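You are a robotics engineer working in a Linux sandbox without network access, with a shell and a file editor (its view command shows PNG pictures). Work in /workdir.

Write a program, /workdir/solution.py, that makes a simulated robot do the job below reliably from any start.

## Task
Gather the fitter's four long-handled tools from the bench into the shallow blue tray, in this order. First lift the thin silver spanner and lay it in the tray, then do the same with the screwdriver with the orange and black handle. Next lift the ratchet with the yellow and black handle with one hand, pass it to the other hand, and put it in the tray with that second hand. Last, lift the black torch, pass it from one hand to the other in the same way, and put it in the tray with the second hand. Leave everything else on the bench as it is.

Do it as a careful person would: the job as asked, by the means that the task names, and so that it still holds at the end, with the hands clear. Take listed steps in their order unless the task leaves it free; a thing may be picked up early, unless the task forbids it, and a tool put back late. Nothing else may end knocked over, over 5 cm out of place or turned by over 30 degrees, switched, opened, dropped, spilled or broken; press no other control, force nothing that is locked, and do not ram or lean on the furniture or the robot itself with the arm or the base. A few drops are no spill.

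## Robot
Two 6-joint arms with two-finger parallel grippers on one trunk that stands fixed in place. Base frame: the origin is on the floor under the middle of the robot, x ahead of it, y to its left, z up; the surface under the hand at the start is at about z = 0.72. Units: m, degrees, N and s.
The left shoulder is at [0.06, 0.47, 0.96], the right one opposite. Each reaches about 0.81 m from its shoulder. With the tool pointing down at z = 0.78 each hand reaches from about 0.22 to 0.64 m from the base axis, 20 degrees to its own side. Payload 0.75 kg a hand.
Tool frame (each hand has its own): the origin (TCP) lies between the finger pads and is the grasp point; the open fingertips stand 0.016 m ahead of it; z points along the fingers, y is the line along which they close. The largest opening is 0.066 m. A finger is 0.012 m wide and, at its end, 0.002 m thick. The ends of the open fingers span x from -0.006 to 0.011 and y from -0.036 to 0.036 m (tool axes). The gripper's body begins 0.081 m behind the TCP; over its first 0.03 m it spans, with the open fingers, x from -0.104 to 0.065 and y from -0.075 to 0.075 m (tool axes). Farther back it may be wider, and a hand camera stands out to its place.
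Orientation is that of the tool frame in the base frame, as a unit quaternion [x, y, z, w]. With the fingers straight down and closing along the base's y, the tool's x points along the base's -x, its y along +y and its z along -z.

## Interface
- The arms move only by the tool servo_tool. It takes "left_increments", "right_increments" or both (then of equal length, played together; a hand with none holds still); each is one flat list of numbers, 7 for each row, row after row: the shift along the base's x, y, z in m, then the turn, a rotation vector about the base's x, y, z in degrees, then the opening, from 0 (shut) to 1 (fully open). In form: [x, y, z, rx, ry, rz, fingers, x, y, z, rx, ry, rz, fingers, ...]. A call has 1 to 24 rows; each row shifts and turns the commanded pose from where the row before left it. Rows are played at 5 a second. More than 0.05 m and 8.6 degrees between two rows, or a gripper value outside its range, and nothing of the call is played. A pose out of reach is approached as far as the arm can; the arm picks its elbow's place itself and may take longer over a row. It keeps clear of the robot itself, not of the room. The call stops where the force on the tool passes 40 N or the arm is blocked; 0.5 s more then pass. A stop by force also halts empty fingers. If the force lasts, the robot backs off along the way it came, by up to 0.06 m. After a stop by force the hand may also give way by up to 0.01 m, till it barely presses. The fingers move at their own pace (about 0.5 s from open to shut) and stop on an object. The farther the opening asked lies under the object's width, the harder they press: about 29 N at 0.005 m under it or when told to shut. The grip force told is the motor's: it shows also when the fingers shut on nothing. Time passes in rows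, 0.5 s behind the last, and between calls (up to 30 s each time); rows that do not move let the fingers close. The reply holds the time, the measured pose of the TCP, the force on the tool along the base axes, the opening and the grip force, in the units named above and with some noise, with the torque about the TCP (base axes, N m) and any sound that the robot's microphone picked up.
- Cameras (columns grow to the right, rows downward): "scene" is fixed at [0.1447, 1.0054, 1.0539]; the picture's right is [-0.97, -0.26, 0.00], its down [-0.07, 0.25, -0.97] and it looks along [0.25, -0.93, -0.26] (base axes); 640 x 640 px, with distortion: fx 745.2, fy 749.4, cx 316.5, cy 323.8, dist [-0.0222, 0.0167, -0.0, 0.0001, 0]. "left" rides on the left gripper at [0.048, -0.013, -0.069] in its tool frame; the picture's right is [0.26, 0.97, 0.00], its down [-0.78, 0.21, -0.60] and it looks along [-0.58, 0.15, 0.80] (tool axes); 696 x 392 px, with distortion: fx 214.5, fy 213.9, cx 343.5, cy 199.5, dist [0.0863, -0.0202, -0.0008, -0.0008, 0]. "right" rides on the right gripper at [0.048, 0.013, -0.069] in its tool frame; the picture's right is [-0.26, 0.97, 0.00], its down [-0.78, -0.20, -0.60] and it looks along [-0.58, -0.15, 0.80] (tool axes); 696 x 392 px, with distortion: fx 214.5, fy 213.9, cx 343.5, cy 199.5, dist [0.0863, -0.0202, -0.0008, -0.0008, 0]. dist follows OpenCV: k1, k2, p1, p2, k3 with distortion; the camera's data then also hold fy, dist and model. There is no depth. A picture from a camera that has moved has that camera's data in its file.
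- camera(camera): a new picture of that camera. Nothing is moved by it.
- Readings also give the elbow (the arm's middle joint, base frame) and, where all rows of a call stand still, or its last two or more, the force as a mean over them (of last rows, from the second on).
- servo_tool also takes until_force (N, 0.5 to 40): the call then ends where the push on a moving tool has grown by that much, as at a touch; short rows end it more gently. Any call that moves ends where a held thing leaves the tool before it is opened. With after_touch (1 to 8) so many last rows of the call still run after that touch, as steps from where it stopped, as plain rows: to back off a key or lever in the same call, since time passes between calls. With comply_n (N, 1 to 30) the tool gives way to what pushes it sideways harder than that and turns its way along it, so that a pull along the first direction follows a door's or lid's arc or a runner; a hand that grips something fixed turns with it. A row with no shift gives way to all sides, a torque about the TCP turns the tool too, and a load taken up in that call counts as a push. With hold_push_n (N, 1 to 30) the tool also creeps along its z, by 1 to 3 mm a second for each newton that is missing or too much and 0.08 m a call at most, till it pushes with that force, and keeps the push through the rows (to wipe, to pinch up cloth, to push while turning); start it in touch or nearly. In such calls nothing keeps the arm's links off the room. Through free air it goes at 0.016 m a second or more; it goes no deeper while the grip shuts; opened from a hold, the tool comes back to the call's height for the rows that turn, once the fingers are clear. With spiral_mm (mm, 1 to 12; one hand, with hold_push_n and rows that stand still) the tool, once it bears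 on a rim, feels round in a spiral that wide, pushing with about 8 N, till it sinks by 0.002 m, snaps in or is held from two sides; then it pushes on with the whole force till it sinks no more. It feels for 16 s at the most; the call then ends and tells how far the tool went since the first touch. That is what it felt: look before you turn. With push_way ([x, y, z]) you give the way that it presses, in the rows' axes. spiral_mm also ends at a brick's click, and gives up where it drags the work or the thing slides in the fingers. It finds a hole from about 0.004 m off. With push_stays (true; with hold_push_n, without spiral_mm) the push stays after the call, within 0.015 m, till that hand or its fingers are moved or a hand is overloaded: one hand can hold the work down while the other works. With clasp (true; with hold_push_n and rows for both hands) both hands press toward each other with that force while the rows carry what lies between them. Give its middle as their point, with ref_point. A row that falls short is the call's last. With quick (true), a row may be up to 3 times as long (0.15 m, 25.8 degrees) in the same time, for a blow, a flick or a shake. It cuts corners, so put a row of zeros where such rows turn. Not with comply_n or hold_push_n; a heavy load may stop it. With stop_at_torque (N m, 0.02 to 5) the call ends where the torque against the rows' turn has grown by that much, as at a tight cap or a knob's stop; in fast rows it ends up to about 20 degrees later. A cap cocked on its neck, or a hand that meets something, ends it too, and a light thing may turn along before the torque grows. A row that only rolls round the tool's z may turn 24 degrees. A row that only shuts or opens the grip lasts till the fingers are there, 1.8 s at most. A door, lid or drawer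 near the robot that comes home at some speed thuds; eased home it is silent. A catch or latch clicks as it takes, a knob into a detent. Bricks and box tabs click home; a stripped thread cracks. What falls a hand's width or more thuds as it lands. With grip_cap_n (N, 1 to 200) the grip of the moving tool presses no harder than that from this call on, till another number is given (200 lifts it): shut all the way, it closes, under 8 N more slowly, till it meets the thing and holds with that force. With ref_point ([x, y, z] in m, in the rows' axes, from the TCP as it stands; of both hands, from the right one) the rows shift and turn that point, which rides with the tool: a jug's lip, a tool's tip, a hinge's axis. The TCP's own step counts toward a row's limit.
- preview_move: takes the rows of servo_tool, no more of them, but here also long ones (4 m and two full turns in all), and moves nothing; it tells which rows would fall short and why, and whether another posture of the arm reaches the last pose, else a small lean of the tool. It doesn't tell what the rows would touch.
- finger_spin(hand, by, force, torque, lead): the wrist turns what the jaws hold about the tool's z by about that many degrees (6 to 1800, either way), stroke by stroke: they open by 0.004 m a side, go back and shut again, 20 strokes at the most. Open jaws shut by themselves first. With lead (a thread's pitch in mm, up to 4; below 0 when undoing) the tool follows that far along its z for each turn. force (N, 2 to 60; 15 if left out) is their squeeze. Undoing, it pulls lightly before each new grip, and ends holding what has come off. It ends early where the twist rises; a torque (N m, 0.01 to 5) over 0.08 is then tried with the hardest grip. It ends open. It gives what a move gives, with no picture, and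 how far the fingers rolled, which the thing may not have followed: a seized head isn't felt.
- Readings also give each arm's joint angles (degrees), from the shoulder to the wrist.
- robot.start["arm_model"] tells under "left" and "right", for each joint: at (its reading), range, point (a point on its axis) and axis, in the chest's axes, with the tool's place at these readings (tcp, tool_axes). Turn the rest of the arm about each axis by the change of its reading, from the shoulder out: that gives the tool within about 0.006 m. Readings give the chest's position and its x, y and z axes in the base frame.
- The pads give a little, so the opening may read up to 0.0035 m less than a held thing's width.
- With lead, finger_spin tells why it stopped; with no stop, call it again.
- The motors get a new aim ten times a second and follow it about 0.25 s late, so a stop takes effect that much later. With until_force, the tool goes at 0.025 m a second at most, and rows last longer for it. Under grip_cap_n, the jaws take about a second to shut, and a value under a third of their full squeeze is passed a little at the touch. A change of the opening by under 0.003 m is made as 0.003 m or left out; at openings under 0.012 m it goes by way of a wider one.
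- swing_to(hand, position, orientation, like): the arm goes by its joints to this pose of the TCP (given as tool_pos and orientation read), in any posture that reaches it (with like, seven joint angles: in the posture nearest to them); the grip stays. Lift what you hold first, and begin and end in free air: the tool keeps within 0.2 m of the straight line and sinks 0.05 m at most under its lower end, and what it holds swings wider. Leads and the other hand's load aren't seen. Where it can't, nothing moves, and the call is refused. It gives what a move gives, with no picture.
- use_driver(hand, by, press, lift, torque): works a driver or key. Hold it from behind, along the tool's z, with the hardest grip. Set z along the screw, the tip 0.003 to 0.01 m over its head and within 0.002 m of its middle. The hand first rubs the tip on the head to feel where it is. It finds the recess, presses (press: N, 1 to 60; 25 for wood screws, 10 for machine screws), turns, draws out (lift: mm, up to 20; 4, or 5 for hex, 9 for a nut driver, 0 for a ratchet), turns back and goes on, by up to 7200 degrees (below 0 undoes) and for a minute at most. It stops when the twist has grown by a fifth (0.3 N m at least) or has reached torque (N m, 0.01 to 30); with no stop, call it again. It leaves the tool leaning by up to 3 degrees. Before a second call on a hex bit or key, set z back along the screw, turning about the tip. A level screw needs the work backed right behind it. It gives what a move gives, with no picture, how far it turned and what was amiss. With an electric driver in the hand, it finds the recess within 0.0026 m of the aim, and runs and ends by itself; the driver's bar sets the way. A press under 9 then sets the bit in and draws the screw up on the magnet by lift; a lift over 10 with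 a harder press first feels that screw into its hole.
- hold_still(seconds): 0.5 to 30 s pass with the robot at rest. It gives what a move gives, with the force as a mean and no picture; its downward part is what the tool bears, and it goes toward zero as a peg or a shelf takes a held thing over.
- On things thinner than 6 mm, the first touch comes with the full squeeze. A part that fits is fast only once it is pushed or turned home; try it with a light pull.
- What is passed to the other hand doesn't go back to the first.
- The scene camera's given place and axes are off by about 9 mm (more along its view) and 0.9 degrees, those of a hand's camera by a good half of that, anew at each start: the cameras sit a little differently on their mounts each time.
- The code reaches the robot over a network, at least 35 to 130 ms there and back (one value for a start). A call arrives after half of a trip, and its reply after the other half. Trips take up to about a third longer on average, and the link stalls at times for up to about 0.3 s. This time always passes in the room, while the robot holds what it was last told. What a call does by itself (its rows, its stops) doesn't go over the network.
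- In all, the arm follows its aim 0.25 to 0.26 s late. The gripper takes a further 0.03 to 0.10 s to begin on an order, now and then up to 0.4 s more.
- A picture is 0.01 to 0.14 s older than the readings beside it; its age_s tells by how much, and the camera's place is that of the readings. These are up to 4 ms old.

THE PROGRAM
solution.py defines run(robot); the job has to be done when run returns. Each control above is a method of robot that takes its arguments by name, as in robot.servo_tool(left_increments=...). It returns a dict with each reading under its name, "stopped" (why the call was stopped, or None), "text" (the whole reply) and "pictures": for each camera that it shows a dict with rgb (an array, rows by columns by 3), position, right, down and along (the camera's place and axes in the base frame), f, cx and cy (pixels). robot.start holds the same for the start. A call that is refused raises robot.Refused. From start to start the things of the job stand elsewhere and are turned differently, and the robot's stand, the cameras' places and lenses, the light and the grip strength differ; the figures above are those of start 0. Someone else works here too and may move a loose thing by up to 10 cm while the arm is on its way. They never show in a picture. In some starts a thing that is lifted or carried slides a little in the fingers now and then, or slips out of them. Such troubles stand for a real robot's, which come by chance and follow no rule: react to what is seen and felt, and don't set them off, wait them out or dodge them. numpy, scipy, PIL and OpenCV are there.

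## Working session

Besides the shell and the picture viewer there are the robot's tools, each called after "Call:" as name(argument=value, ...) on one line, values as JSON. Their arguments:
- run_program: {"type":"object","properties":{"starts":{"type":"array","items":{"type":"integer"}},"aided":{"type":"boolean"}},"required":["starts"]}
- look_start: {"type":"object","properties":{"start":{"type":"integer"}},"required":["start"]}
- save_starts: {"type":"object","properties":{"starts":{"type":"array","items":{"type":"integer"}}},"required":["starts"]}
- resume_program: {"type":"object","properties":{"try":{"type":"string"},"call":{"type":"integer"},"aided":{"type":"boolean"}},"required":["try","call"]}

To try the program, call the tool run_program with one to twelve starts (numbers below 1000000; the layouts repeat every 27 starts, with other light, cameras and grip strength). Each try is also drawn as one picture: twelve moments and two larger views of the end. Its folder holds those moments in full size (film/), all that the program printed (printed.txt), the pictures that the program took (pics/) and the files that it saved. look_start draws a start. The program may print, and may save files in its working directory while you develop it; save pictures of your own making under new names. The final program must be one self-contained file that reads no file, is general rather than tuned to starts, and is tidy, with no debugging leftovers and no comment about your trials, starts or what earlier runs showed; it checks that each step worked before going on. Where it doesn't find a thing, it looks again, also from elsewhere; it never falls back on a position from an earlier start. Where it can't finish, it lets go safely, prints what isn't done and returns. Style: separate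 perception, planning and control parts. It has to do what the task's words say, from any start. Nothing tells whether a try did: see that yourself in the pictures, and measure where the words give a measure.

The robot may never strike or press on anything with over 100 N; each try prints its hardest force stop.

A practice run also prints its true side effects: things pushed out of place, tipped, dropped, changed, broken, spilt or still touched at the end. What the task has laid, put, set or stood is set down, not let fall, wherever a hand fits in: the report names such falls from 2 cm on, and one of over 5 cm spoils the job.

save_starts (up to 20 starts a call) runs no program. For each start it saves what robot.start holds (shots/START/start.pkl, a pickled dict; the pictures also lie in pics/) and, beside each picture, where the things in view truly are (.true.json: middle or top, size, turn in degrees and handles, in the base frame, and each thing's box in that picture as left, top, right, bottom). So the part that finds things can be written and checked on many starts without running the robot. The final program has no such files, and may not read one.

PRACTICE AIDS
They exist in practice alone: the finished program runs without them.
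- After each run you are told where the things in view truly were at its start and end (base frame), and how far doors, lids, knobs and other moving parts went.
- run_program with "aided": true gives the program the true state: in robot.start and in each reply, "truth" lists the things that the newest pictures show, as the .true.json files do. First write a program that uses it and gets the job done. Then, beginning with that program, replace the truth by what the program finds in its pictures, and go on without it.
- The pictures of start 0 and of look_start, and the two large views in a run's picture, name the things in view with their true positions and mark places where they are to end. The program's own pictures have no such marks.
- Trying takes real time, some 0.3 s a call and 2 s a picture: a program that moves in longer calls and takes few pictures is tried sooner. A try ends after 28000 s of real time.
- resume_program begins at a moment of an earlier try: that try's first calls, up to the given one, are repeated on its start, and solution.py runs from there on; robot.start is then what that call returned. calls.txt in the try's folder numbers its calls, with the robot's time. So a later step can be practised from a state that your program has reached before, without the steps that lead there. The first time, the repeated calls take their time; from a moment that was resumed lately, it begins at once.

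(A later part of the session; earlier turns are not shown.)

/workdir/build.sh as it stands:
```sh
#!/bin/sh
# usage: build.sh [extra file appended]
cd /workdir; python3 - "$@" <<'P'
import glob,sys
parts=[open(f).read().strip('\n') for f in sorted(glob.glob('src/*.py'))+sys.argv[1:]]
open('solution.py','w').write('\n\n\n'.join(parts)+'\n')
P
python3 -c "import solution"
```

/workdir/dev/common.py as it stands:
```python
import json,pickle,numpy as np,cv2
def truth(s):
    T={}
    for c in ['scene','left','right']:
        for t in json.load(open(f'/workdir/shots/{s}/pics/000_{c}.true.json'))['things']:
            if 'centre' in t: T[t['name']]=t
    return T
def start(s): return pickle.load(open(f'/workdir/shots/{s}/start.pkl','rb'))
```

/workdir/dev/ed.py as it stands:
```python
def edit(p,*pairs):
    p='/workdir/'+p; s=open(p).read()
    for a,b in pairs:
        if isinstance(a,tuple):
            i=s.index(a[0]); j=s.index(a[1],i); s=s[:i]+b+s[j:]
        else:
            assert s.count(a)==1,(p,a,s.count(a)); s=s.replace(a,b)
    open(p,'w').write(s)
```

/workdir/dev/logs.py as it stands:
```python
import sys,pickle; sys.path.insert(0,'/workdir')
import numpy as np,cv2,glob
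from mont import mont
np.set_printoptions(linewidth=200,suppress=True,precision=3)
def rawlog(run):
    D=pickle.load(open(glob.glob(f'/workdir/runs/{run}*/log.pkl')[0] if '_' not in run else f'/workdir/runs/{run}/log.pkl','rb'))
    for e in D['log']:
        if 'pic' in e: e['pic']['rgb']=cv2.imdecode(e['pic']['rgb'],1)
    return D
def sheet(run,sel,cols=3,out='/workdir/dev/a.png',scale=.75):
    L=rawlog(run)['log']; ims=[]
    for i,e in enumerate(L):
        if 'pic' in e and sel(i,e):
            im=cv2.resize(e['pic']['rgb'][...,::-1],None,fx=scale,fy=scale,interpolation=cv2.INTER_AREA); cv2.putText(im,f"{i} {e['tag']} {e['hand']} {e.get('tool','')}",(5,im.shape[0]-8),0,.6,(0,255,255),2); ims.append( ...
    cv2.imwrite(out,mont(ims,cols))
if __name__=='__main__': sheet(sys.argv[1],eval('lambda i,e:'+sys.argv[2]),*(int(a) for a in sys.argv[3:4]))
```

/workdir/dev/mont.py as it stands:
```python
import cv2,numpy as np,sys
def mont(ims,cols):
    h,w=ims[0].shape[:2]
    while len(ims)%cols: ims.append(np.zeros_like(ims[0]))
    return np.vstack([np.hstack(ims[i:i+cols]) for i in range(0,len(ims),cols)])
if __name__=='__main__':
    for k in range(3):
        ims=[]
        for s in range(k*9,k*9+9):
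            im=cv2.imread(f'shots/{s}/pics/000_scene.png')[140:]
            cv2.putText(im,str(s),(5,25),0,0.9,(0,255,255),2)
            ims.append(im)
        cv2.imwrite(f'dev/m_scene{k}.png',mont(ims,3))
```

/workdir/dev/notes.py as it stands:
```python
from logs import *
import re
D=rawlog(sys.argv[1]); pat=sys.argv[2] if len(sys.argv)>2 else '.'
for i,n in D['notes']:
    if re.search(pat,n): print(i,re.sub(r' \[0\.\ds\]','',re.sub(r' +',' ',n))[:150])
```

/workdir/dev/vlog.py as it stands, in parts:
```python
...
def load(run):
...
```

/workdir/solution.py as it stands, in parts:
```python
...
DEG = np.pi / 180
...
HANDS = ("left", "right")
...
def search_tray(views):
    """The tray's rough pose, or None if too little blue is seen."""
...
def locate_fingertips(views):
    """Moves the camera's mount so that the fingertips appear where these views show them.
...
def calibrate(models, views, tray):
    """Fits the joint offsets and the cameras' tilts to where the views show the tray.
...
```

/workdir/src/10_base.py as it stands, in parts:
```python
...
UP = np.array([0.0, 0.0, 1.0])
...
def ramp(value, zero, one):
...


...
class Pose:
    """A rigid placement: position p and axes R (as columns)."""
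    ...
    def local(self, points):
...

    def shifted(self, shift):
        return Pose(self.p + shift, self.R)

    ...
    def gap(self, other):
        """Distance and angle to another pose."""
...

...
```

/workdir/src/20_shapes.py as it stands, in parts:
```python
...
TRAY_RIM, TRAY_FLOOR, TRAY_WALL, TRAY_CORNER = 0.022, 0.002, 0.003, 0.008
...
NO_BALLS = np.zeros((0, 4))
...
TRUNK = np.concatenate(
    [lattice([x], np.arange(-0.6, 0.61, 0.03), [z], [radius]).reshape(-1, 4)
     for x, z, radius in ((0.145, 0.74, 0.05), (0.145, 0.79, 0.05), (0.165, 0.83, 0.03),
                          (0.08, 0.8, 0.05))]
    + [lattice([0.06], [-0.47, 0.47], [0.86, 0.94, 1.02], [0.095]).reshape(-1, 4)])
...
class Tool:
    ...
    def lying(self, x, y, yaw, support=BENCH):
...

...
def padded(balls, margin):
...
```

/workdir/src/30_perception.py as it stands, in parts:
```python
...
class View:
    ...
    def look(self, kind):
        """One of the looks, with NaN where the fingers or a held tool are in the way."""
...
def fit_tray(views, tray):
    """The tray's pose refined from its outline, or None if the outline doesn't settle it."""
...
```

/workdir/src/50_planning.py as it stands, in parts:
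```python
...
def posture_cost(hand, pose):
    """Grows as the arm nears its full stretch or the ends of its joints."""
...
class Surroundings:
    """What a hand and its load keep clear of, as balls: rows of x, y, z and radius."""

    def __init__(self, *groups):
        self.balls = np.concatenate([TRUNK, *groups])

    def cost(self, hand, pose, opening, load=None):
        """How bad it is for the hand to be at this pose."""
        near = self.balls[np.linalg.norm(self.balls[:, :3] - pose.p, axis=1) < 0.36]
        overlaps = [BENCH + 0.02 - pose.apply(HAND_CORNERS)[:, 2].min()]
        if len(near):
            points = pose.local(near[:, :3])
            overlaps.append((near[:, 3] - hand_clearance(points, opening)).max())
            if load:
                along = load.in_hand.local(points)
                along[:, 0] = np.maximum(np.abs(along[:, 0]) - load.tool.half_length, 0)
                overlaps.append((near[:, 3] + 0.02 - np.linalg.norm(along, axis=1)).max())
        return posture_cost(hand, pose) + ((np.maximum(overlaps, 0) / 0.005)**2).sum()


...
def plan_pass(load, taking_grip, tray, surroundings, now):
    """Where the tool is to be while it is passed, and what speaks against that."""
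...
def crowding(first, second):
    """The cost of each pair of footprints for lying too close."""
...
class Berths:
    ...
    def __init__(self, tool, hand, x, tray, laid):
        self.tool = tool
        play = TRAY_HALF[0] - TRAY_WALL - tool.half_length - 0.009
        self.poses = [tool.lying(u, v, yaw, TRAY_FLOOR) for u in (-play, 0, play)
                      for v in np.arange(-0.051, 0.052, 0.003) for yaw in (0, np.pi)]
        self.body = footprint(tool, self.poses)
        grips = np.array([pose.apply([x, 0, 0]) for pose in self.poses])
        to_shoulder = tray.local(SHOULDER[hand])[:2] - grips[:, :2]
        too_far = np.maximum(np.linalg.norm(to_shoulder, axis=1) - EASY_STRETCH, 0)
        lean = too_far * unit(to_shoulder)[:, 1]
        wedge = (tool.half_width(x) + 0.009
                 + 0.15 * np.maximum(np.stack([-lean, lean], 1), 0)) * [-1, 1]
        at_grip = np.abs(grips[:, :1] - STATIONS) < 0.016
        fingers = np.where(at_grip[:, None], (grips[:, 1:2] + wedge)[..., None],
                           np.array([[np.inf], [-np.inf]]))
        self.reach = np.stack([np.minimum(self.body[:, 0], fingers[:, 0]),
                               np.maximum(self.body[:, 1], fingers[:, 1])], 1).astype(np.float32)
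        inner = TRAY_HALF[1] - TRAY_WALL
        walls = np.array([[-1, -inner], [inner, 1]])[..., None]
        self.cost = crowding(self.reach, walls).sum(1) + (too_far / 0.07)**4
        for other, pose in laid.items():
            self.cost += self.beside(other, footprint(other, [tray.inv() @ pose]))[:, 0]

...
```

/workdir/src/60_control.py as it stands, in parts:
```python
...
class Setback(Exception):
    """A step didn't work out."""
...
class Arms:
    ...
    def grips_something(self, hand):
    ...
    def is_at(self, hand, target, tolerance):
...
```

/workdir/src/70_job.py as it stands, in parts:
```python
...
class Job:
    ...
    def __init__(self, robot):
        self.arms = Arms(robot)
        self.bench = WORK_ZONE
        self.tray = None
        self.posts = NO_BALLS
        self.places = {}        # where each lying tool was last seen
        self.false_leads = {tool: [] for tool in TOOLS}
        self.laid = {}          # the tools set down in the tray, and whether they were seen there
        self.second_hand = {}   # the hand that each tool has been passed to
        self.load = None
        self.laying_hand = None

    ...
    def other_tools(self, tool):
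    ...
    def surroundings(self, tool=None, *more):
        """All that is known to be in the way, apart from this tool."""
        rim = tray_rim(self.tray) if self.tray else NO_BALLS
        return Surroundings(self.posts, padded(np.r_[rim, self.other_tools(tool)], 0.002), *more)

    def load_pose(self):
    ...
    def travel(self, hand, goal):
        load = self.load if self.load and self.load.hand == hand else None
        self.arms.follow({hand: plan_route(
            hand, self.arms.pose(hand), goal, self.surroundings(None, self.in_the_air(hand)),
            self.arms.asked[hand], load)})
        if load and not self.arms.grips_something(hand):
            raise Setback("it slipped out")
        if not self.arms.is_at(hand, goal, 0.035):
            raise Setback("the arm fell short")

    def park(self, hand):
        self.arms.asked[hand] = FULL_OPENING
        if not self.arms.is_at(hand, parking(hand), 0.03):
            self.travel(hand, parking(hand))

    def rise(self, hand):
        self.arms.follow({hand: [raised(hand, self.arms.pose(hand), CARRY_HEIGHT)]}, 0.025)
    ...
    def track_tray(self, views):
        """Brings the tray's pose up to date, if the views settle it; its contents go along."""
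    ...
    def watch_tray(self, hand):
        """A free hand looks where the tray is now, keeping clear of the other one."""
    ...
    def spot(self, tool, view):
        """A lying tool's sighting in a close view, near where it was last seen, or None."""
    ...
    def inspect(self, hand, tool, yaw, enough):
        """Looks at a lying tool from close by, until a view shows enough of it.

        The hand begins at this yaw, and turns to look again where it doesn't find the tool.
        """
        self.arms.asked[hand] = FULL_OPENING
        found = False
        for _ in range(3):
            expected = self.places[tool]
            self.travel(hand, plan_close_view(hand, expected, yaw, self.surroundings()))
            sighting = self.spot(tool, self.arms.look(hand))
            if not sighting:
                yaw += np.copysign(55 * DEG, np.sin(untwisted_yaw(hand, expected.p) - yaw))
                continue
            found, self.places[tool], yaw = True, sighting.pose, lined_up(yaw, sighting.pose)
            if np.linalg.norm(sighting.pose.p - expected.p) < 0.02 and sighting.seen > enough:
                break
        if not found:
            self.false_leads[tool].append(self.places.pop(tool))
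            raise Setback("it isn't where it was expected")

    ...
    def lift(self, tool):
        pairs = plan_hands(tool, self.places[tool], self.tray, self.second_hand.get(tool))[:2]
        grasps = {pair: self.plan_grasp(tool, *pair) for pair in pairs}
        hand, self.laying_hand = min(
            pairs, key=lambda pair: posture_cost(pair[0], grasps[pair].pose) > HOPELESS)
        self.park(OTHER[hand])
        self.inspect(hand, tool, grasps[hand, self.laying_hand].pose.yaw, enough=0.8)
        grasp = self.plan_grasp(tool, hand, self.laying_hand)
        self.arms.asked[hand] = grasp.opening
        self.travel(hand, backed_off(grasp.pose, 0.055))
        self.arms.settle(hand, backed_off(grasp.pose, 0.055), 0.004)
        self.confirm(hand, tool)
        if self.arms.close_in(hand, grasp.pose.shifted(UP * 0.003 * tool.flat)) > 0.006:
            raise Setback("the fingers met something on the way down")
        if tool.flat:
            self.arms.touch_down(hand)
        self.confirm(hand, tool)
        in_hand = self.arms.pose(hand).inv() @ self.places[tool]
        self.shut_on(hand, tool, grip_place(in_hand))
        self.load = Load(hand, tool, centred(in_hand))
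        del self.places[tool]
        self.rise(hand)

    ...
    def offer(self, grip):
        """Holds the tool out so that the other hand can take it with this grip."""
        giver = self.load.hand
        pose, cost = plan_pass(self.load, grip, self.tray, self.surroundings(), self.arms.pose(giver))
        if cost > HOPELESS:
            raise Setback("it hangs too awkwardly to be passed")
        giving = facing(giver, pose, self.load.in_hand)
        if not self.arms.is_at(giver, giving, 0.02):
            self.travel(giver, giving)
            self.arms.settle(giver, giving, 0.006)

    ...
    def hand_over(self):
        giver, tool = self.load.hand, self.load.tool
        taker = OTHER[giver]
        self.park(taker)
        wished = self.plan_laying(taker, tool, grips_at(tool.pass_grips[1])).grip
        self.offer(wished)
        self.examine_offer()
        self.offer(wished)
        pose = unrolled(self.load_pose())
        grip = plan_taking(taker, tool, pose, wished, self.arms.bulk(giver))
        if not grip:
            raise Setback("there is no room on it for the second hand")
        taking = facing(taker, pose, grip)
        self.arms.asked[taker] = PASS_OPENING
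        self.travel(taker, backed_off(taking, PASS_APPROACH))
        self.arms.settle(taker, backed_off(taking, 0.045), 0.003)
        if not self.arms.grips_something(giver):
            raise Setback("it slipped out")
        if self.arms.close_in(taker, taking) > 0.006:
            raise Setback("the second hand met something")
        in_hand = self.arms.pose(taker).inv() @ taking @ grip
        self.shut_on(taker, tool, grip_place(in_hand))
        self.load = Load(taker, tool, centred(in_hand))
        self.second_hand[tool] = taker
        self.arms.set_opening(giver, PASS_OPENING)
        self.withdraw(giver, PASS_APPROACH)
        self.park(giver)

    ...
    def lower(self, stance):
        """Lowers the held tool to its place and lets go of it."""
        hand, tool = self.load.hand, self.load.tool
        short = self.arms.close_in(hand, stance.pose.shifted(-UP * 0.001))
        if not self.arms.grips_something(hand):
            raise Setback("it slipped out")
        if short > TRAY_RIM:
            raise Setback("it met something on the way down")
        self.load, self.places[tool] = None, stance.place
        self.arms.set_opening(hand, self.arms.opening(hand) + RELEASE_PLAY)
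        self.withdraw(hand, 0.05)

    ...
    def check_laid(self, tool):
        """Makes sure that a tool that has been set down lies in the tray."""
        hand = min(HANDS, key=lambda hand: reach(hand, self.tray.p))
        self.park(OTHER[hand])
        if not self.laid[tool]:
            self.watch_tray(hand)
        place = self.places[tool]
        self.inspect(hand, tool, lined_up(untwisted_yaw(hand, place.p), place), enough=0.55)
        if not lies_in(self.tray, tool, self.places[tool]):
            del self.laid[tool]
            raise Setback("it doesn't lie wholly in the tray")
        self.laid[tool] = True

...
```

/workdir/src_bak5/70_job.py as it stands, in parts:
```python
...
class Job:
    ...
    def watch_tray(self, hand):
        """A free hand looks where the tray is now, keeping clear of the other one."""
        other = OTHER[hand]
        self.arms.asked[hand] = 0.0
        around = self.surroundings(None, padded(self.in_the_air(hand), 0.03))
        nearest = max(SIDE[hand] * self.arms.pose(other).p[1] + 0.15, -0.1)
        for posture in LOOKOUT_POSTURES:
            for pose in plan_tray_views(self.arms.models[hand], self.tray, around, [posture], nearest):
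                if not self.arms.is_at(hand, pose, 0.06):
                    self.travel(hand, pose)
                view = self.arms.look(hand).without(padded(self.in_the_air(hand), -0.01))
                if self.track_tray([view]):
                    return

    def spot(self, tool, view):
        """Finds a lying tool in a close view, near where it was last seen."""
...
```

View /workdir/dev/a.png

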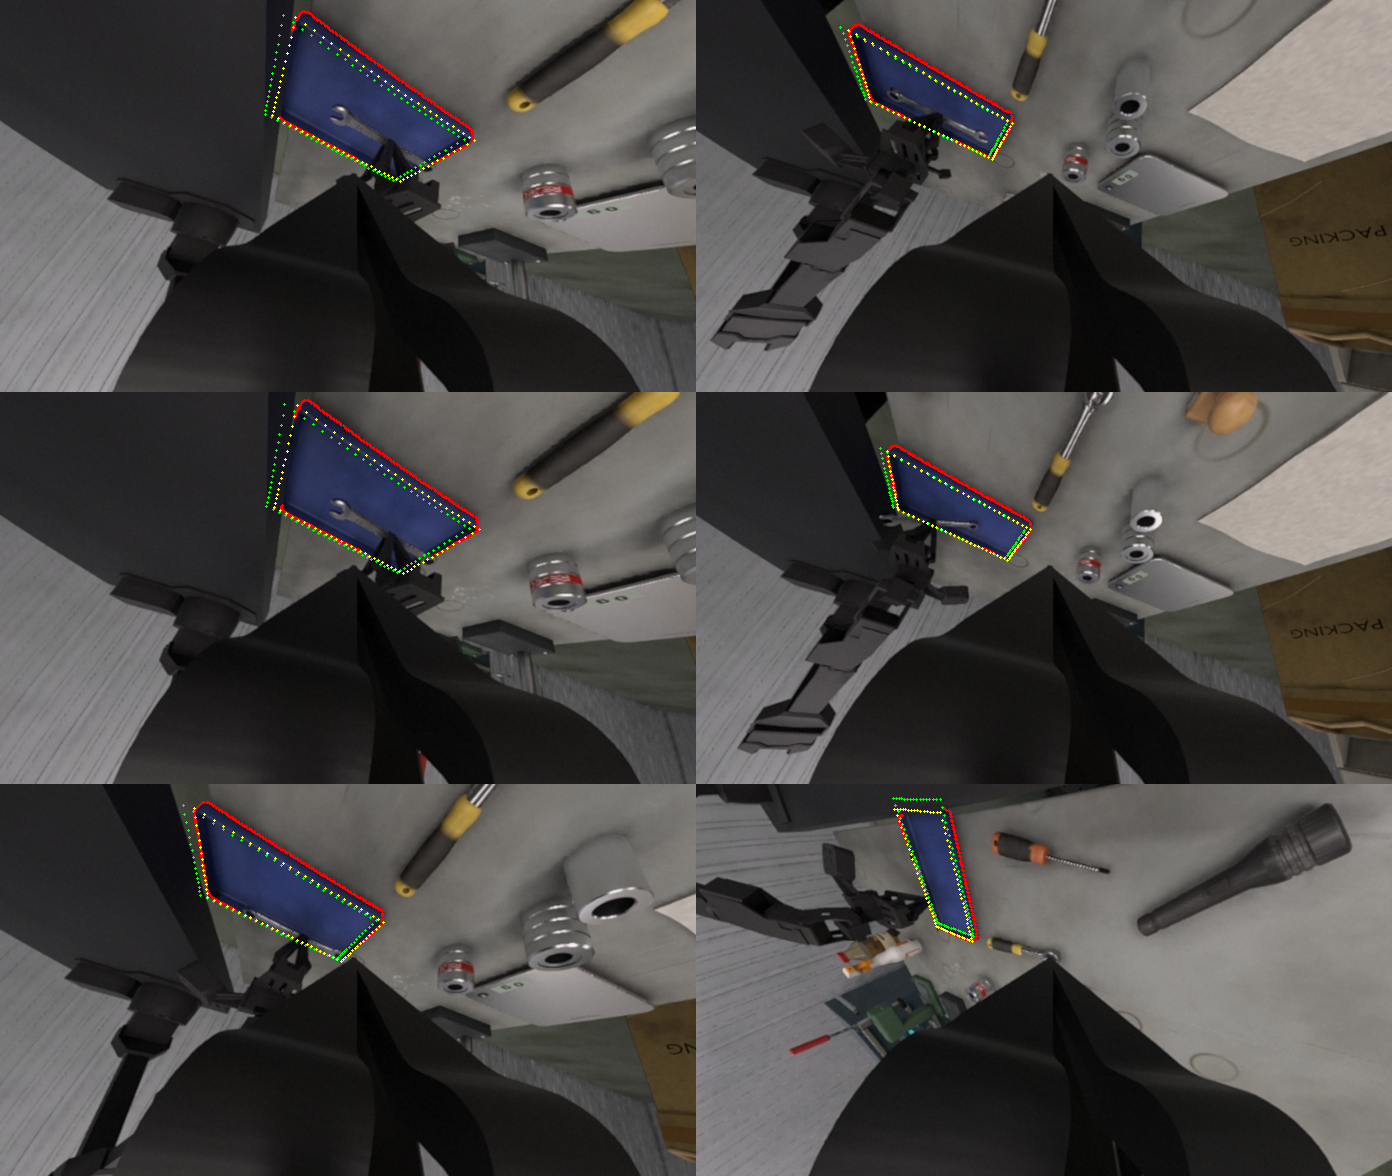

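```bash
cd /workdir/dev && ls; cat tcal3.py 2>/dev/null || cat tcal2.py
```

```text
a.png
aided1.py
b.png
c_new.txt
c_old.txt
calls.py
camerr.py
clear.py
common.py
ed.py
errmodel.py
exp_body.py
exp_droop.py
fingerfit.py
first.png
geo.py
kin.py
logs.py
m2.py
m_hand.png
m_scene0.png
m_scene1.png
m_scene2.png
mont.py
notes.py
o1.txt
o2.txt
probe_lib.py
reach.py
runs.txt
s_new.txt
s_old.txt
servo.pkl
servo.py
servofit.py
servofit2.py
show.py
spy.py
summ.py
tbench.py
tby.py
tcal.py
tcal2.py
tcarve.py
tclose.py
texp.py
tfalse.py
tfeat.py
tforce.py
tglob.py
thand.py
tlook.py
tmos.py
tnear.py
tpack.py
tpost.py
trect.py
tring.py
truepose.py
tsearch.py
tshow.py
ttray.py
twarm.py
tz.py
vlog.py
from vlog import *
import solution
ims=[]
for run in sys.argv[1:]:
    D,M,E,tray=load(run); S=[e for e in E if e['tag'] in('survey','tray_views')][:26]; V=[e['view'] for e in S]
    out=[]
    for e in S:
        v=e['view']; rays=tray_outline(v,tray); 
        if len(rays)<150: out.append(f"{e['i']}{e['hand'][0]}:n{len(rays)}"); continue
        x,info,good=robust_fit(lambda x: outline_misfit(rays,v.camera.nudged(x),tray,v.lens.focal[0]),np.array([.03]*3+[.1]*3))
        cov=np.linalg.inv(info/4+np.eye(6))+np.diag([0.001]*3+[0.25*DEG]*3)**2
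        m=np.sqrt(x@np.linalg.inv(cov)@x/6)
        out.append(f"{e['i']}{e['hand'][0]}:n{len(rays)} g{good.mean():.2f} s{np.sqrt(np.trace(cov[:3,:3]))*1000:.0f} m{m:.1f}")
        im=v.rgb[...,::-1].copy()
        for p in v.lens.project(rays): cv2.circle(im,(int(p[0]),int(p[1])),1,(0,255,0),-1)
        cv2.putText(im,out[-1],(5,380),0,.9,(0,255,255),2); ims.append(cv2.resize(im,None,fx=.5,fy=.5,interpolation=cv2.INTER_AREA))
    print(run,' | '.join(out))
    P=D.get('posts')
    if P is not None:
        tops={}
        for x,y,z,r in P: tops[(round(x,2),round(y,2))]=max(z,tops.get((round(x,2),round(y,2)),0))
        print(' '.join(f"{k[0]},{k[1]}:{z-.72:.2f}" for k,z in sorted(tops.items(),key=lambda a:a[0][::-1])))
cv2.imwrite('a.png',mont(ims[:20],4))
```

```bash
cd /workdir/dev && cat > tcal3.py <<'P'
from vlog import *
import solution
for run in sys.argv[1:]:
    out=[]
    for front in (-9,0.18):
        solution.STAND_FRONT=front
        D,M,E,tray=load(run)
        for h in HANDS: M[h].offsets=np.zeros(6); M[h].mount=M[h].told_mount
        S=[]
        for e in E:
            if e['tag'] not in('survey','tray_views'): break
            S.append(e)
        V=[e['view'] for e in S]
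        for v in V: v.__dict__.pop('colour',None)
        V0=[e['view'] for e in S if e['tag']=='survey']
        for h in HANDS: locate_fingertips([v for v in V0 if v.model.hand==h])
        t=search_tray(V0); t,_=calibrate(M,V0,t); t,ag=calibrate(M,V,t)
        T=[x for n,x in S[-1]['T'].items() if 'tray' in n][0]
        out.append(f"{((t.p[:2]-T['centre'][:2])*1000).round()} {((t.yaw/DEG-T['yaw'])+90)%180-90:.1f} {list(ag.values())}")
    print(run,np.round(T['centre'][:2],2),' -> '.join(out),flush=True)
P
time python3 tcal3.py 017_start22 017_start19 017_start20 017_start21 017_start23 017_start25 016_start9 016_start12 016_start13 016_start15 016_start16 016_start17 015_start37 015_start38 015_start56 015_start59 015_start60 015_start78
```

```text
017_start22 [ 0.3  -0.06] [10. -1.] -0.1 [7, 9] -> [10. -1.] -0.1 [9, 10]
017_start19 [ 0.41 -0.14] [ 0. -8.] -0.3 [7, 9] -> [ 0. -8.] -0.3 [7, 9]
017_start20 [0.44 0.01] [10. -3.] 0.2 [9, 7] -> [10. -3.] 0.2 [9, 7]
017_start21 [ 0.36 -0.12] [ 4. -2.] -0.3 [9, 11] -> [ 4. -2.] -0.3 [9, 11]
017_start23 [ 0.4  -0.17] [ 5. -6.] -0.8 [7, 11] -> [ 5. -6.] -0.8 [7, 11]
017_start25 [0.33 0.08] [-1.  3.] -0.4 [7, 10] -> [-1.  3.] -0.4 [7, 10]
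016_start9 [0.37 0.05] [ 7. -1.] -0.0 [12, 8] -> [ 7. -1.] -0.0 [12, 8]
016_start12 [ 0.37 -0.02] [ 6. -4.] -0.2 [8, 9] -> [ 6. -4.] -0.2 [8, 9]
016_start13 [ 0.36 -0.  ] [3. 3.] 0.2 [9, 9] -> [3. 3.] 0.2 [9, 9]
016_start15 [ 0.3  -0.21] [ 5. -1.] 1.0 [6, 11] -> [ 4. -1.] 0.8 [7, 11]
016_start16 [0.35 0.02] [ 7. -3.] -1.0 [11, 8] -> [ 7. -3.] -1.0 [11, 8]
016_start17 [ 0.37 -0.03] [2. 5.] 0.9 [9, 11] -> [2. 5.] 0.9 [9, 11]
015_start37 [ 0.33 -0.17] [ 2. -6.] -0.8 [9, 10] -> [ 2. -6.] -0.8 [9, 10]
015_start38 [ 0.36 -0.04] [-1. -2.] 0.6 [7, 8] -> [-1. -2.] 0.6 [7, 8]
015_start56 [ 0.41 -0.17] [ 3. -1.] -0.7 [6, 12] -> [ 3. -1.] -0.7 [6, 12]
015_start59 [ 0.3  -0.08] [-1.  0.] 0.3 [9, 10] -> [-1.  0.] 0.3 [9, 10]
015_start60 [ 0.32 -0.05] [4. 2.] 0.7 [7, 10] -> [4. 2.] 0.7 [7, 10]
015_start78 [0.47 0.12] [9. 7.] 0.3 [9, 6] -> [9. 7.] 0.3 [9, 6]
real	2m44.488s
user	2m42.432s
sys	0m1.617s
```

```bash
cd /workdir/dev && cat > tinsp.py <<'P'
from vlog import *
for run in sys.argv[1:]:
    D,M,E,tray=load(run); out=[]
    for e in E:
        if e['tag']=='inspect' and 'check_laid' in e['where']:
            est=Pose(*e['tray']); f=fit_tray([e['view']],est)
            out.append('None' if not f else f"{(est.local(f.p)[:2]*1000).round().astype(int)}{(f.yaw-est.yaw)/DEG:+.0f}")
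    print(run,' '.join(out),flush=True)
P
time python3 tinsp.py 017_start22 017_start19 017_start20 017_start21 017_start23 017_start25 016_start9 016_start12 016_start13 016_start15 016_start16 016_start17
```

```text
017_start22 [0 2]-0 None [5 2]-0 [4 3]-0 None [5 2]-0 None
017_start19 [0 1]+0 [1 2]+0 [1 2]-0 [-2  1]-0 [0 1]+0 [0 1]+0
017_start20 [-3  3]+0 [-4  3]+0 [-3  3]-0 [-4  3]+0 None [-3  2]+0
017_start21 [-2 -2]-1 [-2 -2]-1 [-3 -2]-1 [-3 -2]-1 [-2 -2]-1 [-3 -2]-1
017_start23 [-1  1]-0 [0 0]-0 [-1  0]+0 [-2  0]+0 [-1  0]+0 [-1  1]+0
017_start25 [-2  1]-0 [0 2]+0 [0 1]-0 [-1  3]+0 [0 2]+0 [2 2]+0
016_start9 [0 1]+0 [0 1]+0 [0 1]+0 [0 1]+1 [1 1]+0 [0 1]+0
016_start12 [-1 -3]-0 [ 0 -4]-0 [ 0 -4]-0 [ 0 -4]-0 [ 0 -3]-0 [ 0 -4]-0
016_start13 [ 0 -3]+0 [1 0]-0 [-1 -2]+0 [-1 -1]+0 [-1 -1]+0 [-1 -1]+0
016_start15 [3 0]+0 [ 0 -1]+0 [-3  0]+1 [-3 -2]-0 [-1 -2]+0 [-1 -2]+1
016_start16 [-1  5]+0 [-2  5]-0 None [-3  5]-0 [-3  3]-0 [-2  4]+0
016_start17 [-1  2]+0 [-1  2]-0 [-2  2]-0 [0 2]+0 [0 2]-0 None
real	0m14.058s
user	0m13.572s
sys	0m0.472s
```

```bash
cd /workdir/dev && python3 - <<'P'
from ed import edit
edit('src/50_planning.py',
('''    """What a hand and its load keep clear of, as balls: rows of x, y, z and radius."""

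    def __init__(self, *groups):
        self.balls = np.concatenate([TRUNK, *groups])
''','''    """What a hand and its load keep clear of, as balls: rows of x, y, z and radius.

    Snags are poses that a hand has failed to get to; it prefers other ones.
    """

    def __init__(self, *groups, snags=()):
        self.balls, self.snags = np.concatenate([TRUNK, *groups]), snags
'''),
('''        return posture_cost(hand, pose) + ((np.maximum(overlaps, 0) / 0.005)**2).sum()
''','''        snagged = sum(np.less(pose.gap(snag), (0.07, 6 * DEG)).all() for snag in self.snags)
        return posture_cost(hand, pose) + ((np.maximum(overlaps, 0) / 0.005)**2).sum() + 5 * snagged
'''),
('''        self.poses = [tool.lying(u, v, yaw, TRAY_FLOOR) for u in (-play, 0, play)
                      for v in np.arange(-0.051, 0.052, 0.003) for yaw in (0, np.pi)]
''','''        self.poses = [tool.lying(u, v, yaw, TRAY_FLOOR)
                      for u in (-play, 0.01 - play, 0, play - 0.01, play)
                      for v in np.arange(-0.051, 0.052, 0.003) for yaw in (0, np.pi)]
'''),
('''        self.cost = crowding(self.reach, walls).sum(1) + (too_far / 0.07)**4
''','''        near_end = ramp(np.abs([pose.p[0] for pose in self.poses]), play - 0.01, play)
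        self.cost = crowding(self.reach, walls).sum(1) + (too_far / 0.07)**4 + 1.5 * near_end
'''))
edit('src/70_job.py',
('''        self.posts = NO_BALLS
        self.places = {} ''','''        self.posts = NO_BALLS
        self.snags = []
        self.places = {} '''),
('''        return Surroundings(self.posts, padded(np.r_[rim, self.other_tools(tool)], 0.002), *more)
''','''        return Surroundings(self.posts, padded(np.r_[rim, self.other_tools(tool)], 0.002), *more,
                            snags=self.snags)
'''),
('''        if not self.arms.is_at(hand, goal, 0.035):
            raise Setback("the arm fell short")
''','''        if not self.arms.is_at(hand, goal, 0.035):
            self.snags.append(goal)
            raise Setback("the arm fell short")

    def close_in(self, hand, goal, allowance):
        if self.arms.close_in(hand, goal) > allowance:
            self.snags.append(goal)
            raise Setback("something was in the way")
'''),
('''            sighting = self.spot(tool, self.arms.look(hand))
''','''            view = self.arms.look(hand)
            if tool in self.laid:
                self.track_tray([view])
            sighting = self.spot(tool, view)
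'''),
('''        if self.arms.close_in(hand, grasp.pose.shifted(UP * 0.003 * tool.flat)) > 0.006:
            raise Setback("the fingers met something on the way down")
''','''        self.close_in(hand, grasp.pose.shifted(UP * 0.003 * tool.flat), 0.006)
'''),
('''        giver = self.load.hand
        pose, cost = plan_pass(self.load, grip, self.tray, self.surroundings(), self.arms.pose(giver))
''','''        giver, around = self.load.hand, self.surroundings()
        pose, cost = plan_pass(self.load, grip, self.tray, around, self.arms.pose(giver))
'''),
('''        if self.arms.close_in(taker, taking) > 0.006:
            raise Setback("the second hand met something")
''','''        self.close_in(taker, taking, 0.006)
'''),
('''        short = self.arms.close_in(hand, stance.pose.shifted(-UP * 0.001))
        if not self.arms.grips_something(hand):
            raise Setback("it slipped out")
        if short > TRAY_RIM:
            raise Setback("it met something on the way down")
''','''        self.close_in(hand, stance.pose.shifted(-UP * 0.001), TRAY_RIM)
        if not self.arms.grips_something(hand):
            raise Setback("it slipped out")
'''),
('''        if not self.laid[tool]:
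            self.watch_tray(hand)
''',''))
P
cd .. && ./build.sh && awk 'length>100{print FILENAME":"FNR}' src/*.py; cat dev/tpack.py | head -40
```

```text
import sys,time; sys.path.insert(0,'/workdir')
from solution import *
from common import truth
from mont import mont
ims=[]
for s in (0,9,20,24,25,4):
    t=truth(s)['work tray']; tray=Pose([*t['centre'][:2],BENCH],rot_z(t['yaw']*DEG)); laid={}; t0=time.time()
    im=np.full((320,540,3),255,np.uint8); px=lambda p:(int(270+p[0]*2000),int(160-p[1]*2000))
    cv2.rectangle(im,px((-.127,-.072)),px((.127,.072)),(255,0,0),2)
    hands={T:'right' for T in TOOLS}
    if np.linalg.norm(tray.p[:2]-SHOULDER['left'][:2])<.62: hands[SCREWDRIVER]='left'
    X={T:(T.pass_grips[1] if T.pass_grips and hands[T]=='right' else T.balance) for T in TOOLS}
    for k,T in enumerate(TOOLS):
        c=plan_places([Berths(U,tray,hands[U],X[U],laid) for U in TOOLS[k:]],tray); laid[T]=c[0][1]
        L=tray.inv()@laid[T]; print(s,T.name,round(c[0][0],2),L.p[:2].round(3),round(L.yaw/DEG),end=' | ')
        for p in T.spine(.002): cv2.circle(im,px(L.apply(p)),int(T.half_width(p[0])*2000),[(150,150,150),(0,120,255),(0,220,220),(0,0,0)][k],-1)
        cv2.circle(im,px(L.apply([X[T],0,0])),6,(0,0,255),-1)
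    print(round(time.time()-t0,1)); ims.append(im)
cv2.imwrite('a.png',mont(ims,2))
```

```bash
cd /workdir/dev && sed -i 's/Berths(U,tray,hands\[U\],X\[U\],laid)/Berths(U,hands[U],X[U],tray,laid)/; s/for s in (0,9,20,24,25,4)/for s in (0,9,20,24,25,22)/' tpack.py && python3 tpack.py
```

```text
0 spanner 2.65 [0.021 0.021] 180 | 0 screwdriver 2.25 [-0.006 -0.006] 180 | 0 ratchet 1.79 [-0.008  0.048] 180 | 0 torch 1.79 [-0.025 -0.045] 180 | 1.0
9 spanner 8.85 [0.021 0.015] 0 | 9 screwdriver 4.07 [-0.006 -0.015] 0 | 9 ratchet 3.88 [ 0.009 -0.051] 0 | 9 torch 3.01 [-0.024  0.045] 180 | 0.8
20 spanner 6.53 [0.021 0.018] 0 | 20 screwdriver 4.37 [ 0.006 -0.045] 180 | 20 ratchet 3.23 [-0.009  0.048] 0 | 20 torch 3.2 [-0.035 -0.012] 180 | 0.8
24 spanner 51.61 [-0.021  0.021] 180 | 24 screwdriver 39.19 [-0.006 -0.048] 0 | 24 ratchet 35.89 [0.009 0.048] 180 | 24 torch 25.15 [ 0.    -0.009] 0 | 0.8
25 spanner 9.31 [-0.021  0.015] 180 | 25 screwdriver 4.7 [ 0.006 -0.015] 180 | 25 ratchet 4.5 [-0.008 -0.051] 180 | 25 torch 3.36 [0.024 0.045] 0 | 0.8
22 spanner 2.65 [ 0.021 -0.021] 180 | 22 screwdriver 2.25 [-0.006  0.006] 180 | 22 ratchet 1.79 [-0.008 -0.048] 180 | 22 torch 1.79 [-0.024  0.045] 180 | 0.9
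```

View /workdir/dev/a.png

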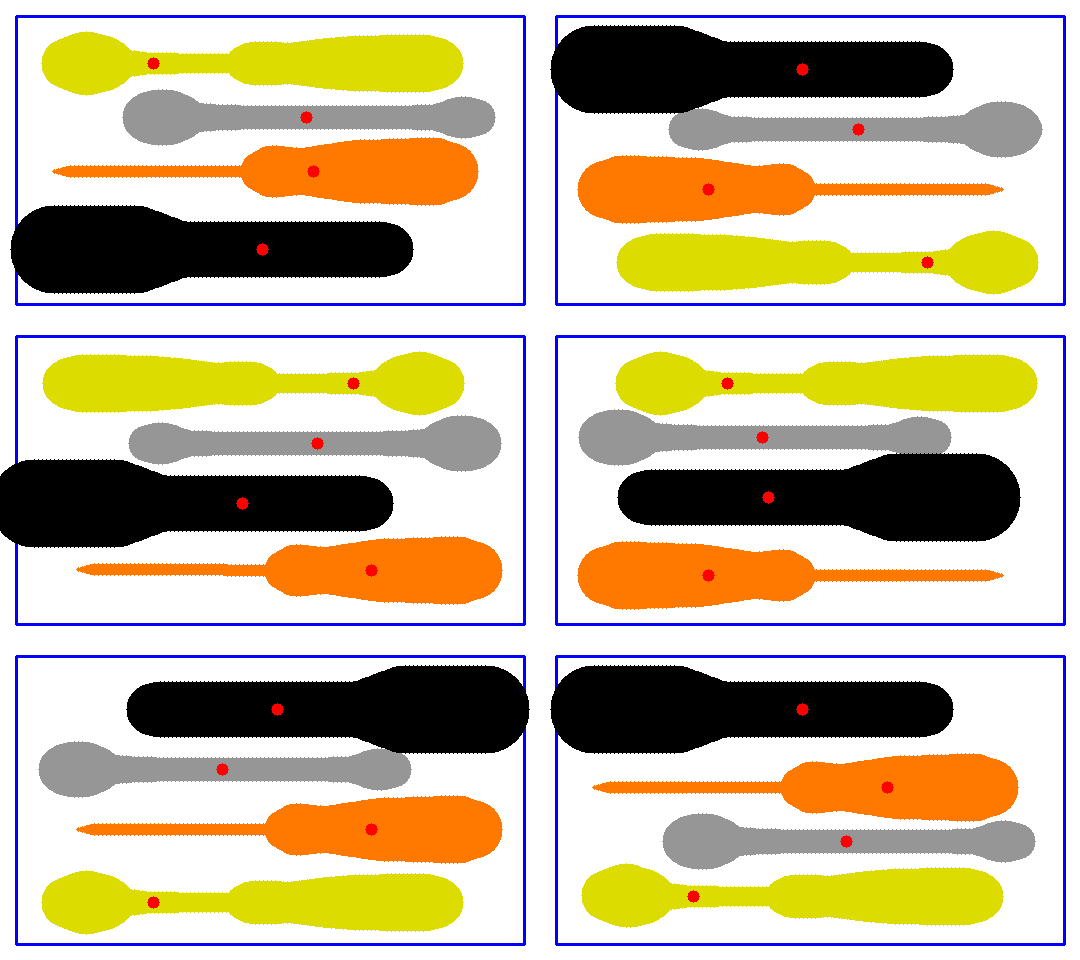

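```bash
cd /workdir && ./build.sh dev/spy.py
```

```text
(no output)
```

Call:
run_program(starts=[49,42,105,62,52,47], aided=true)

```text
start 49: the program ran to its end; ended at 400 s after 187 calls; force stops 0; side effects: none; picture: runs/018_start49/film.png
truly, at the start (base frame, m): spanner middle [0.306, -0.404, 0.724], turned -28.0 degrees; work tray top [0.295, -0.057, 0.722], turned 175.0 degrees; cross screwdriver middle [0.246, 0.242, 0.735], turned 78.0 degrees; ratchet middle [0.425, 0.156, 0.736], turned 90.0 degrees; work tray middle [0.295, -0.057, 0.731], turned 175.0 degrees; torch middle [0.286, 0.462, 0.742], turned 128.0 degrees; rubber stamp middle [0.53, 0.29, 0.759], turned -80.0 degrees; metal sleeve middle [0.56, 0.17, 0.755], turned -90.0 degrees; grooved bush middle [0.6, 0.11, 0.756], turned -90.0 degrees; red-taped reject bush middle [0.58, -0.01, 0.756], turned -90.0 degrees; cleaner spray bottle middle [0.52, -0.36, 0.832], turned -60.0 degrees
truly, at the end (base frame, m): spanner middle [0.316, -0.078, 0.728], turned 175.0 degrees; work tray top [0.295, -0.057, 0.722], turned 174.0 degrees; cross screwdriver middle [0.305, -0.042, 0.739], turned 173.0 degrees; ratchet middle [0.307, -0.003, 0.736], turned 174.0 degrees; work tray middle [0.295, -0.057, 0.731], turned 174.0 degrees; torch middle [0.257, -0.098, 0.739], turned 175.0 degrees; cleaner spray bottle trigger middle [0.504, -0.333, 0.9], turned to -0.0 degrees (shut 0.0, open 20.0); oil bottle cap middle [0.53, -0.53, 0.897], turned -90.0 degrees; cleaner spray bottle middle [0.52, -0.36, 0.832], turned -60.0 degrees; way oil bottle middle [0.53, -0.53, 0.811], turned -90.0 degrees; rubber stamp middle [0.53, 0.29, 0.759], turned -80.0 degrees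; metal sleeve middle [0.56, 0.17, 0.755], turned -90.0 degrees
truly, parts that move: gauge plunger slides from 0 (shut) to 14 (open) mm: -0 at the start, -0 to -0 on the way, -0 at the end; parts scale tare button slides from 0 (shut) to 2 (open) mm: -0 at the start, -0 to -0 on the way, -0 at the end; cleaner spray bottle trigger turns from 0 (shut) to 20 (open) degrees: -0 at the start, -0 to -0 on the way, -0 at the end; press ram slides from 0 (shut) to 19 (open) mm: 0 at the start, 0 to 0 on the way, 0 at the end; press lever turns from 0 (shut) to 58 (open) degrees: -0 at the start, -0 to -0 on the way, -0 at the end
All four lie in the tray.

start 42: the simulator could not run this start; take another

start 105: the program ran to its end; ended at 405 s after 196 calls; force stops 0; side effects: none; picture: runs/018_start105/film.png
truly, at the start (base frame, m): spanner middle [0.307, -0.188, 0.724], turned 102.0 degrees; work tray top [0.466, 0.122, 0.722], turned 135.0 degrees; cross screwdriver middle [0.502, 0.375, 0.735], turned 168.0 degrees; ratchet middle [0.549, 0.299, 0.736], turned -179.0 degrees; work tray middle [0.466, 0.122, 0.731], turned 135.0 degrees; torch middle [0.354, 0.582, 0.742], turned 171.0 degrees; cleaner spray bottle trigger middle [0.604, -0.129, 0.9], turned to -0.0 degrees (shut 0.0, open 20.0); rubber stamp middle [0.63, 0.494, 0.759], turned -80.0 degrees; metal sleeve middle [0.66, 0.374, 0.755], turned -90.0 degrees; left bench drawer middle [0.445, 0.437, 0.594], slid to 0.0 (shut 0.0, open 0.34); cleaner spray bottle middle [0.62, -0.156, 0.832], turned -60.0 degrees
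truly, at the end (base frame, m): spanner middle [0.472, 0.085, 0.728], turned -44.0 degrees; work tray top [0.468, 0.123, 0.722], turned 133.0 degrees; cross screwdriver middle [0.495, 0.148, 0.739], turned -49.0 degrees; ratchet middle [0.44, 0.084, 0.74], turned -42.0 degrees; work tray middle [0.468, 0.123, 0.731], turned 133.0 degrees; torch middle [0.489, 0.114, 0.74], turned 140.0 degrees; oil bottle cap middle [0.63, -0.326, 0.897], turned -90.0 degrees; way oil bottle middle [0.63, -0.326, 0.811], turned -90.0 degrees; cleaner spray bottle trigger middle [0.604, -0.129, 0.9], turned to -0.0 degrees (shut 0.0, open 20.0); rubber stamp middle [0.63, 0.494, 0.759], turned -80.0 degrees
truly, parts that move: cleaner spray bottle trigger turns from 0 (shut) to 20 (open) degrees: -0 at the start, -0 to -0 on the way, -0 at the end; left bench drawer slides from 0 (shut) to 340 (open) mm: 0 at the start, 0 to 0 on the way, 0 at the end; press lever turns from 0 (shut) to 58 (open) degrees: -0 at the start, -0 to -0 on the way, -0 at the end; right bench drawer slides from 0 (shut) to 340 (open) mm: 0 at the start, 0 to 0 on the way, 0 at the end; parts scale tare button slides from 0 (shut) to 2 (open) mm: -0 at the start, -0 to -0 on the way, -0 at the end
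The torch: it has been moved.
All four lie in the tray.

start 62: the program ran to its end; ended at 443 s after 197 calls; force stops 0; side effects: none; picture: runs/018_start62/film.png
truly, at the start (base frame, m): spanner middle [0.384, -0.458, 0.724], turned 58.0 degrees; work tray top [0.339, -0.111, 0.722], turned -1.0 degrees; cross screwdriver middle [0.338, 0.184, 0.735], turned -102.0 degrees; ratchet middle [0.484, 0.146, 0.736], turned 54.0 degrees; work tray middle [0.339, -0.111, 0.731], turned -1.0 degrees; torch middle [0.411, 0.447, 0.742], turned 175.0 degrees; cleaner spray bottle trigger middle [0.554, -0.275, 0.9], turned to -0.0 degrees (shut 0.0, open 20.0); metal sleeve middle [0.61, 0.229, 0.755], turned -90.0 degrees; grooved bush middle [0.65, 0.16, 0.756], turned -90.0 degrees; rubber stamp middle [0.58, 0.349, 0.759], turned -80.0 degrees; red-taped reject bush middle [0.63, 0.04, 0.756], turned -90.0 degrees; cleaner spray bottle middle [0.57, -0.302, 0.832], turned -60.0 degrees
truly, at the end (base frame, m): spanner middle [0.359, -0.081, 0.728], turned -179.0 degrees; work tray top [0.339, -0.11, 0.722], turned -1.0 degrees; cross screwdriver middle [0.329, -0.108, 0.732], turned 177.0 degrees; ratchet middle [0.328, -0.059, 0.737], turned -178.0 degrees; work tray middle [0.339, -0.11, 0.731], turned -1.0 degrees; torch middle [0.311, -0.151, 0.739], turned -178.0 degrees; cleaner spray bottle trigger middle [0.554, -0.275, 0.9], turned to -0.0 degrees (shut 0.0, open 20.0); oil bottle cap middle [0.58, -0.471, 0.897], turned -90.0 degrees; cleaner spray bottle middle [0.57, -0.302, 0.832], turned -60.0 degrees; way oil bottle middle [0.58, -0.471, 0.811], turned -90.0 degrees; rubber stamp middle [0.58, 0.349, 0.759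], turned -80.0 degrees
truly, parts that move: cleaner spray bottle trigger turns from 0 (shut) to 20 (open) degrees: -0 at the start, -0 to -0 on the way, -0 at the end; gauge plunger slides from 0 (shut) to 14 (open) mm: -0 at the start, -0 to -0 on the way, -0 at the end; press lever turns from 0 (shut) to 58 (open) degrees: -0 at the start, -0 to -0 on the way, -0 at the end; press ram slides from 0 (shut) to 19 (open) mm: 0 at the start, 0 to 0 on the way, 0 at the end; right bench drawer slides from 0 (shut) to 340 (open) mm: 0 at the start, 0 to 0 on the way, 0 at the end; parts scale tare button slides from 0 (shut) to 2 (open) mm: -0 at the start, -0 to -0 on the way, -0 at the end; left bench drawer slides from 0 (shut) to 340 (open) mm: 0 at the start, 0 to 0 on the way, 0 at the end
All four lie in the tray.

start 52: the simulator could not run this start; take another

start 47: the program ran to its end; ended at 441 s after 196 calls; force stops 0; side effects: none; picture: runs/018_start47/film.png
truly, at the start (base frame, m): spanner middle [0.492, -0.35, 0.724], turned 121.0 degrees; work tray top [0.444, 0.014, 0.722], turned -179.0 degrees; cross screwdriver middle [0.413, 0.329, 0.735], turned 122.0 degrees; ratchet middle [0.41, 0.135, 0.736], turned 1.0 degrees; work tray middle [0.444, 0.014, 0.731], turned -179.0 degrees; torch middle [0.55, 0.416, 0.742], turned -102.0 degrees; metal sleeve middle [0.66, 0.231, 0.755], turned -90.0 degrees; rubber stamp middle [0.63, 0.351, 0.759], turned -80.0 degrees; grooved bush middle [0.7, 0.16, 0.756], turned -90.0 degrees; cleaner spray bottle trigger middle [0.604, -0.272, 0.9], turned to -0.0 degrees (shut 0.0, open 20.0); red-taped reject bush middle [0.68, 0.04, 0.756], turned -90.0 degrees
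truly, at the end (base frame, m): spanner middle [0.425, -0.001, 0.728], turned -179.0 degrees; work tray top [0.444, 0.012, 0.722], turned -179.0 degrees; cross screwdriver middle [0.442, 0.022, 0.74], turned -179.0 degrees; ratchet middle [0.434, 0.065, 0.736], turned -178.0 degrees; work tray middle [0.444, 0.012, 0.731], turned -179.0 degrees; torch middle [0.426, -0.031, 0.739], turned 0.0 degrees; cleaner spray bottle trigger middle [0.604, -0.272, 0.9], turned to -0.0 degrees (shut 0.0, open 20.0); oil bottle cap middle [0.63, -0.469, 0.897], turned -90.0 degrees; cleaner spray bottle middle [0.62, -0.299, 0.832], turned -60.0 degrees; way oil bottle middle [0.63, -0.469, 0.811], turned -90.0 degrees; rubber stamp middle [0.63, 0.351, 0.759], turned -80.0 degrees
truly, parts that move: cleaner spray bottle trigger turns from 0 (shut) to 20 (open) degrees: -0 at the start, -0 to -0 on the way, -0 at the end; press lever turns from 0 (shut) to 58 (open) degrees: -0 at the start, -0 to -0 on the way, -0 at the end; left bench drawer slides from 0 (shut) to 340 (open) mm: 0 at the start, 0 to 0 on the way, 0 at the end; right bench drawer slides from 0 (shut) to 340 (open) mm: 0 at the start, 0 to 0 on the way, 0 at the end; gauge plunger slides from 0 (shut) to 14 (open) mm: -0 at the start, -0 to -0 on the way, -0 at the end; parts scale tare button slides from 0 (shut) to 2 (open) mm: -0 at the start, -0 to -0 on the way, -0 at the end
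The screwdriver: it has been moved.
All four lie in the tray.
```

```bash
cd /workdir; ls runs | grep 018; ls runs/018_start42 runs/018_start52 2>&1 | head; cd dev; python3 notes.py 018_start105 | cut -c1-150 | tail -60
```

```text
018_start105
018_start42
018_start47
018_start49
018_start52
018_start62
runs/018_start42:
pics
printed.txt
solution.py

runs/018_start52:
pics
printed.txt
solution.py
103 search_tool ratchet 1 0.60/1.00 at [0.553 0.307 0.732] -177
103 plan_grasp ratchet left>right cost 0.6 open 0.037 tilt 0
105 still_there ratchet True 0.64/0.86 at [0.553 0.307 0.732] -177
107 close_in left short -0.2 off [-0. 1. 0.]
108 still_there ratchet True 0.49/0.83 at [0.554 0.305 0.732] -176
109 set_opening left 0.000 -> 0.0152
110 plan_laying ratchet right cost 60.3 at [-0. 48. 14.] tilt 38
110 plan_pass [0.3550366 0. 0.88 ] 0 cost 1.6
114 fit_offered ratchet 0.61/0.70 at [0.349 0.002 0.882] -2 d [-6. 2. -0.] swing -1 x 0.020
114 plan_pass [0.35184872 0. 0.88 ] 0 cost 0.7
118 close_in right short 0.2 off [-0. -0. -0.]
119 set_opening right 0.000 -> 0.0122
120 set_opening left 0.056 -> 0.0564
123 plan_laying ratchet right cost 61.7 at [-0. 48. 14.] tilt 38
130 fit_tray ('[-4. 1. 0.] 0.1', 1)
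135 close_in right short 0.9 off [ 1. 1. -0.]
136 set_opening right 0.019 -> 0.0195
141 fit_tray ('[ 3. -0. 0.] -0.2', 1)
141 search_tool ratchet 1 0.66/0.85 at [0.444 0.084 0.732] -42
141 lies_in ratchet True [-10. 53. 14.] 5
141 ==== torch
141 plan_grasp torch left>right cost 0.1 open 0.054 tilt 3
141 plan_grasp torch right>left cost 54882.9 open 0.054 tilt 44
143 search_tool torch 1 0.58/1.00 at [0.352 0.588 0.739] 172
143 plan_grasp torch left>right cost 0.0 open 0.054 tilt 3
145 still_there torch False -0.06/0.88 at [0.352 0.588 0.739] 172
145 >>>> The torch: it has been moved.
148 plan_grasp torch left>right cost 0.0 open 0.054 tilt 3
148 plan_grasp torch right>left cost 54974.6 open 0.054 tilt 44
150 search_tool torch 1 0.35/0.55 at [0.343 0.505 0.739] -159
152 search_tool torch 1 0.36/0.61 at [0.324 0.495 0.739] -166
154 search_tool torch 1 0.44/0.45 at [0.362 0.503 0.739] -164
154 plan_grasp torch left>right cost 0.1 open 0.054 tilt 3
156 still_there torch True 0.53/0.89 at [0.361 0.504 0.739] -164
158 close_in left short -1.2 off [-0. -1. 1.]
159 still_there torch True 0.44/0.82 at [0.361 0.504 0.739] -164
160 set_opening left 0.000 -> 0.0261
161 plan_laying torch right cost 66.7 at [-24. -3. 21.] tilt 44
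161 plan_pass [3.55437969e-01 5.58687622e-19 8.80000000e-01] 180 cost 1.6
164 fit_offered torch 0.62/0.48 at [0.351 0.002 0.878] 180 d [ 3. -1. 0.] swing -0 x 0.012
164 plan_pass [3.53907186e-01 7.46154568e-19 8.80000000e-01] 180 cost 0.8
168 close_in right short 1.1 off [ 1. 0. -1.]
169 set_opening right 0.000 -> 0.0261
170 set_opening left 0.056 -> 0.0561
172 plan_laying torch right cost 65.3 at [-24. -3. 21.] tilt 44
177 fit_tray ('[-1. 0. 0.] -0.0', 1)
182 close_in right short 0.1 off [-2. -0. -0.]
183 set_opening right 0.034 -> 0.0337
188 fit_tray ('[ 1. -1. 0.] 0.1', 1)
188 search_tool torch 1 0.65/0.68 at [0.498 0.12 0.739] 143
188 lies_in torch True [-23. -10. 21.] 8
188 ==== screwdriver
190 fit_tray ('[0. 0. 0.] -0.0', 1)
190 search_tool screwdriver 1 0.71/0.76 at [0.503 0.156 0.732] -48
190 lies_in screwdriver True [ -1. -38. 14.] -1
190 ==== ratchet
192 fit_tray ('[-1. 0. 0.] -0.1', 1)
192 search_tool ratchet 1 0.67/0.87 at [0.445 0.085 0.732] -41
192 lies_in ratchet True [-10. 52. 14.] 5
196 >>>> All four lie in the tray.
```

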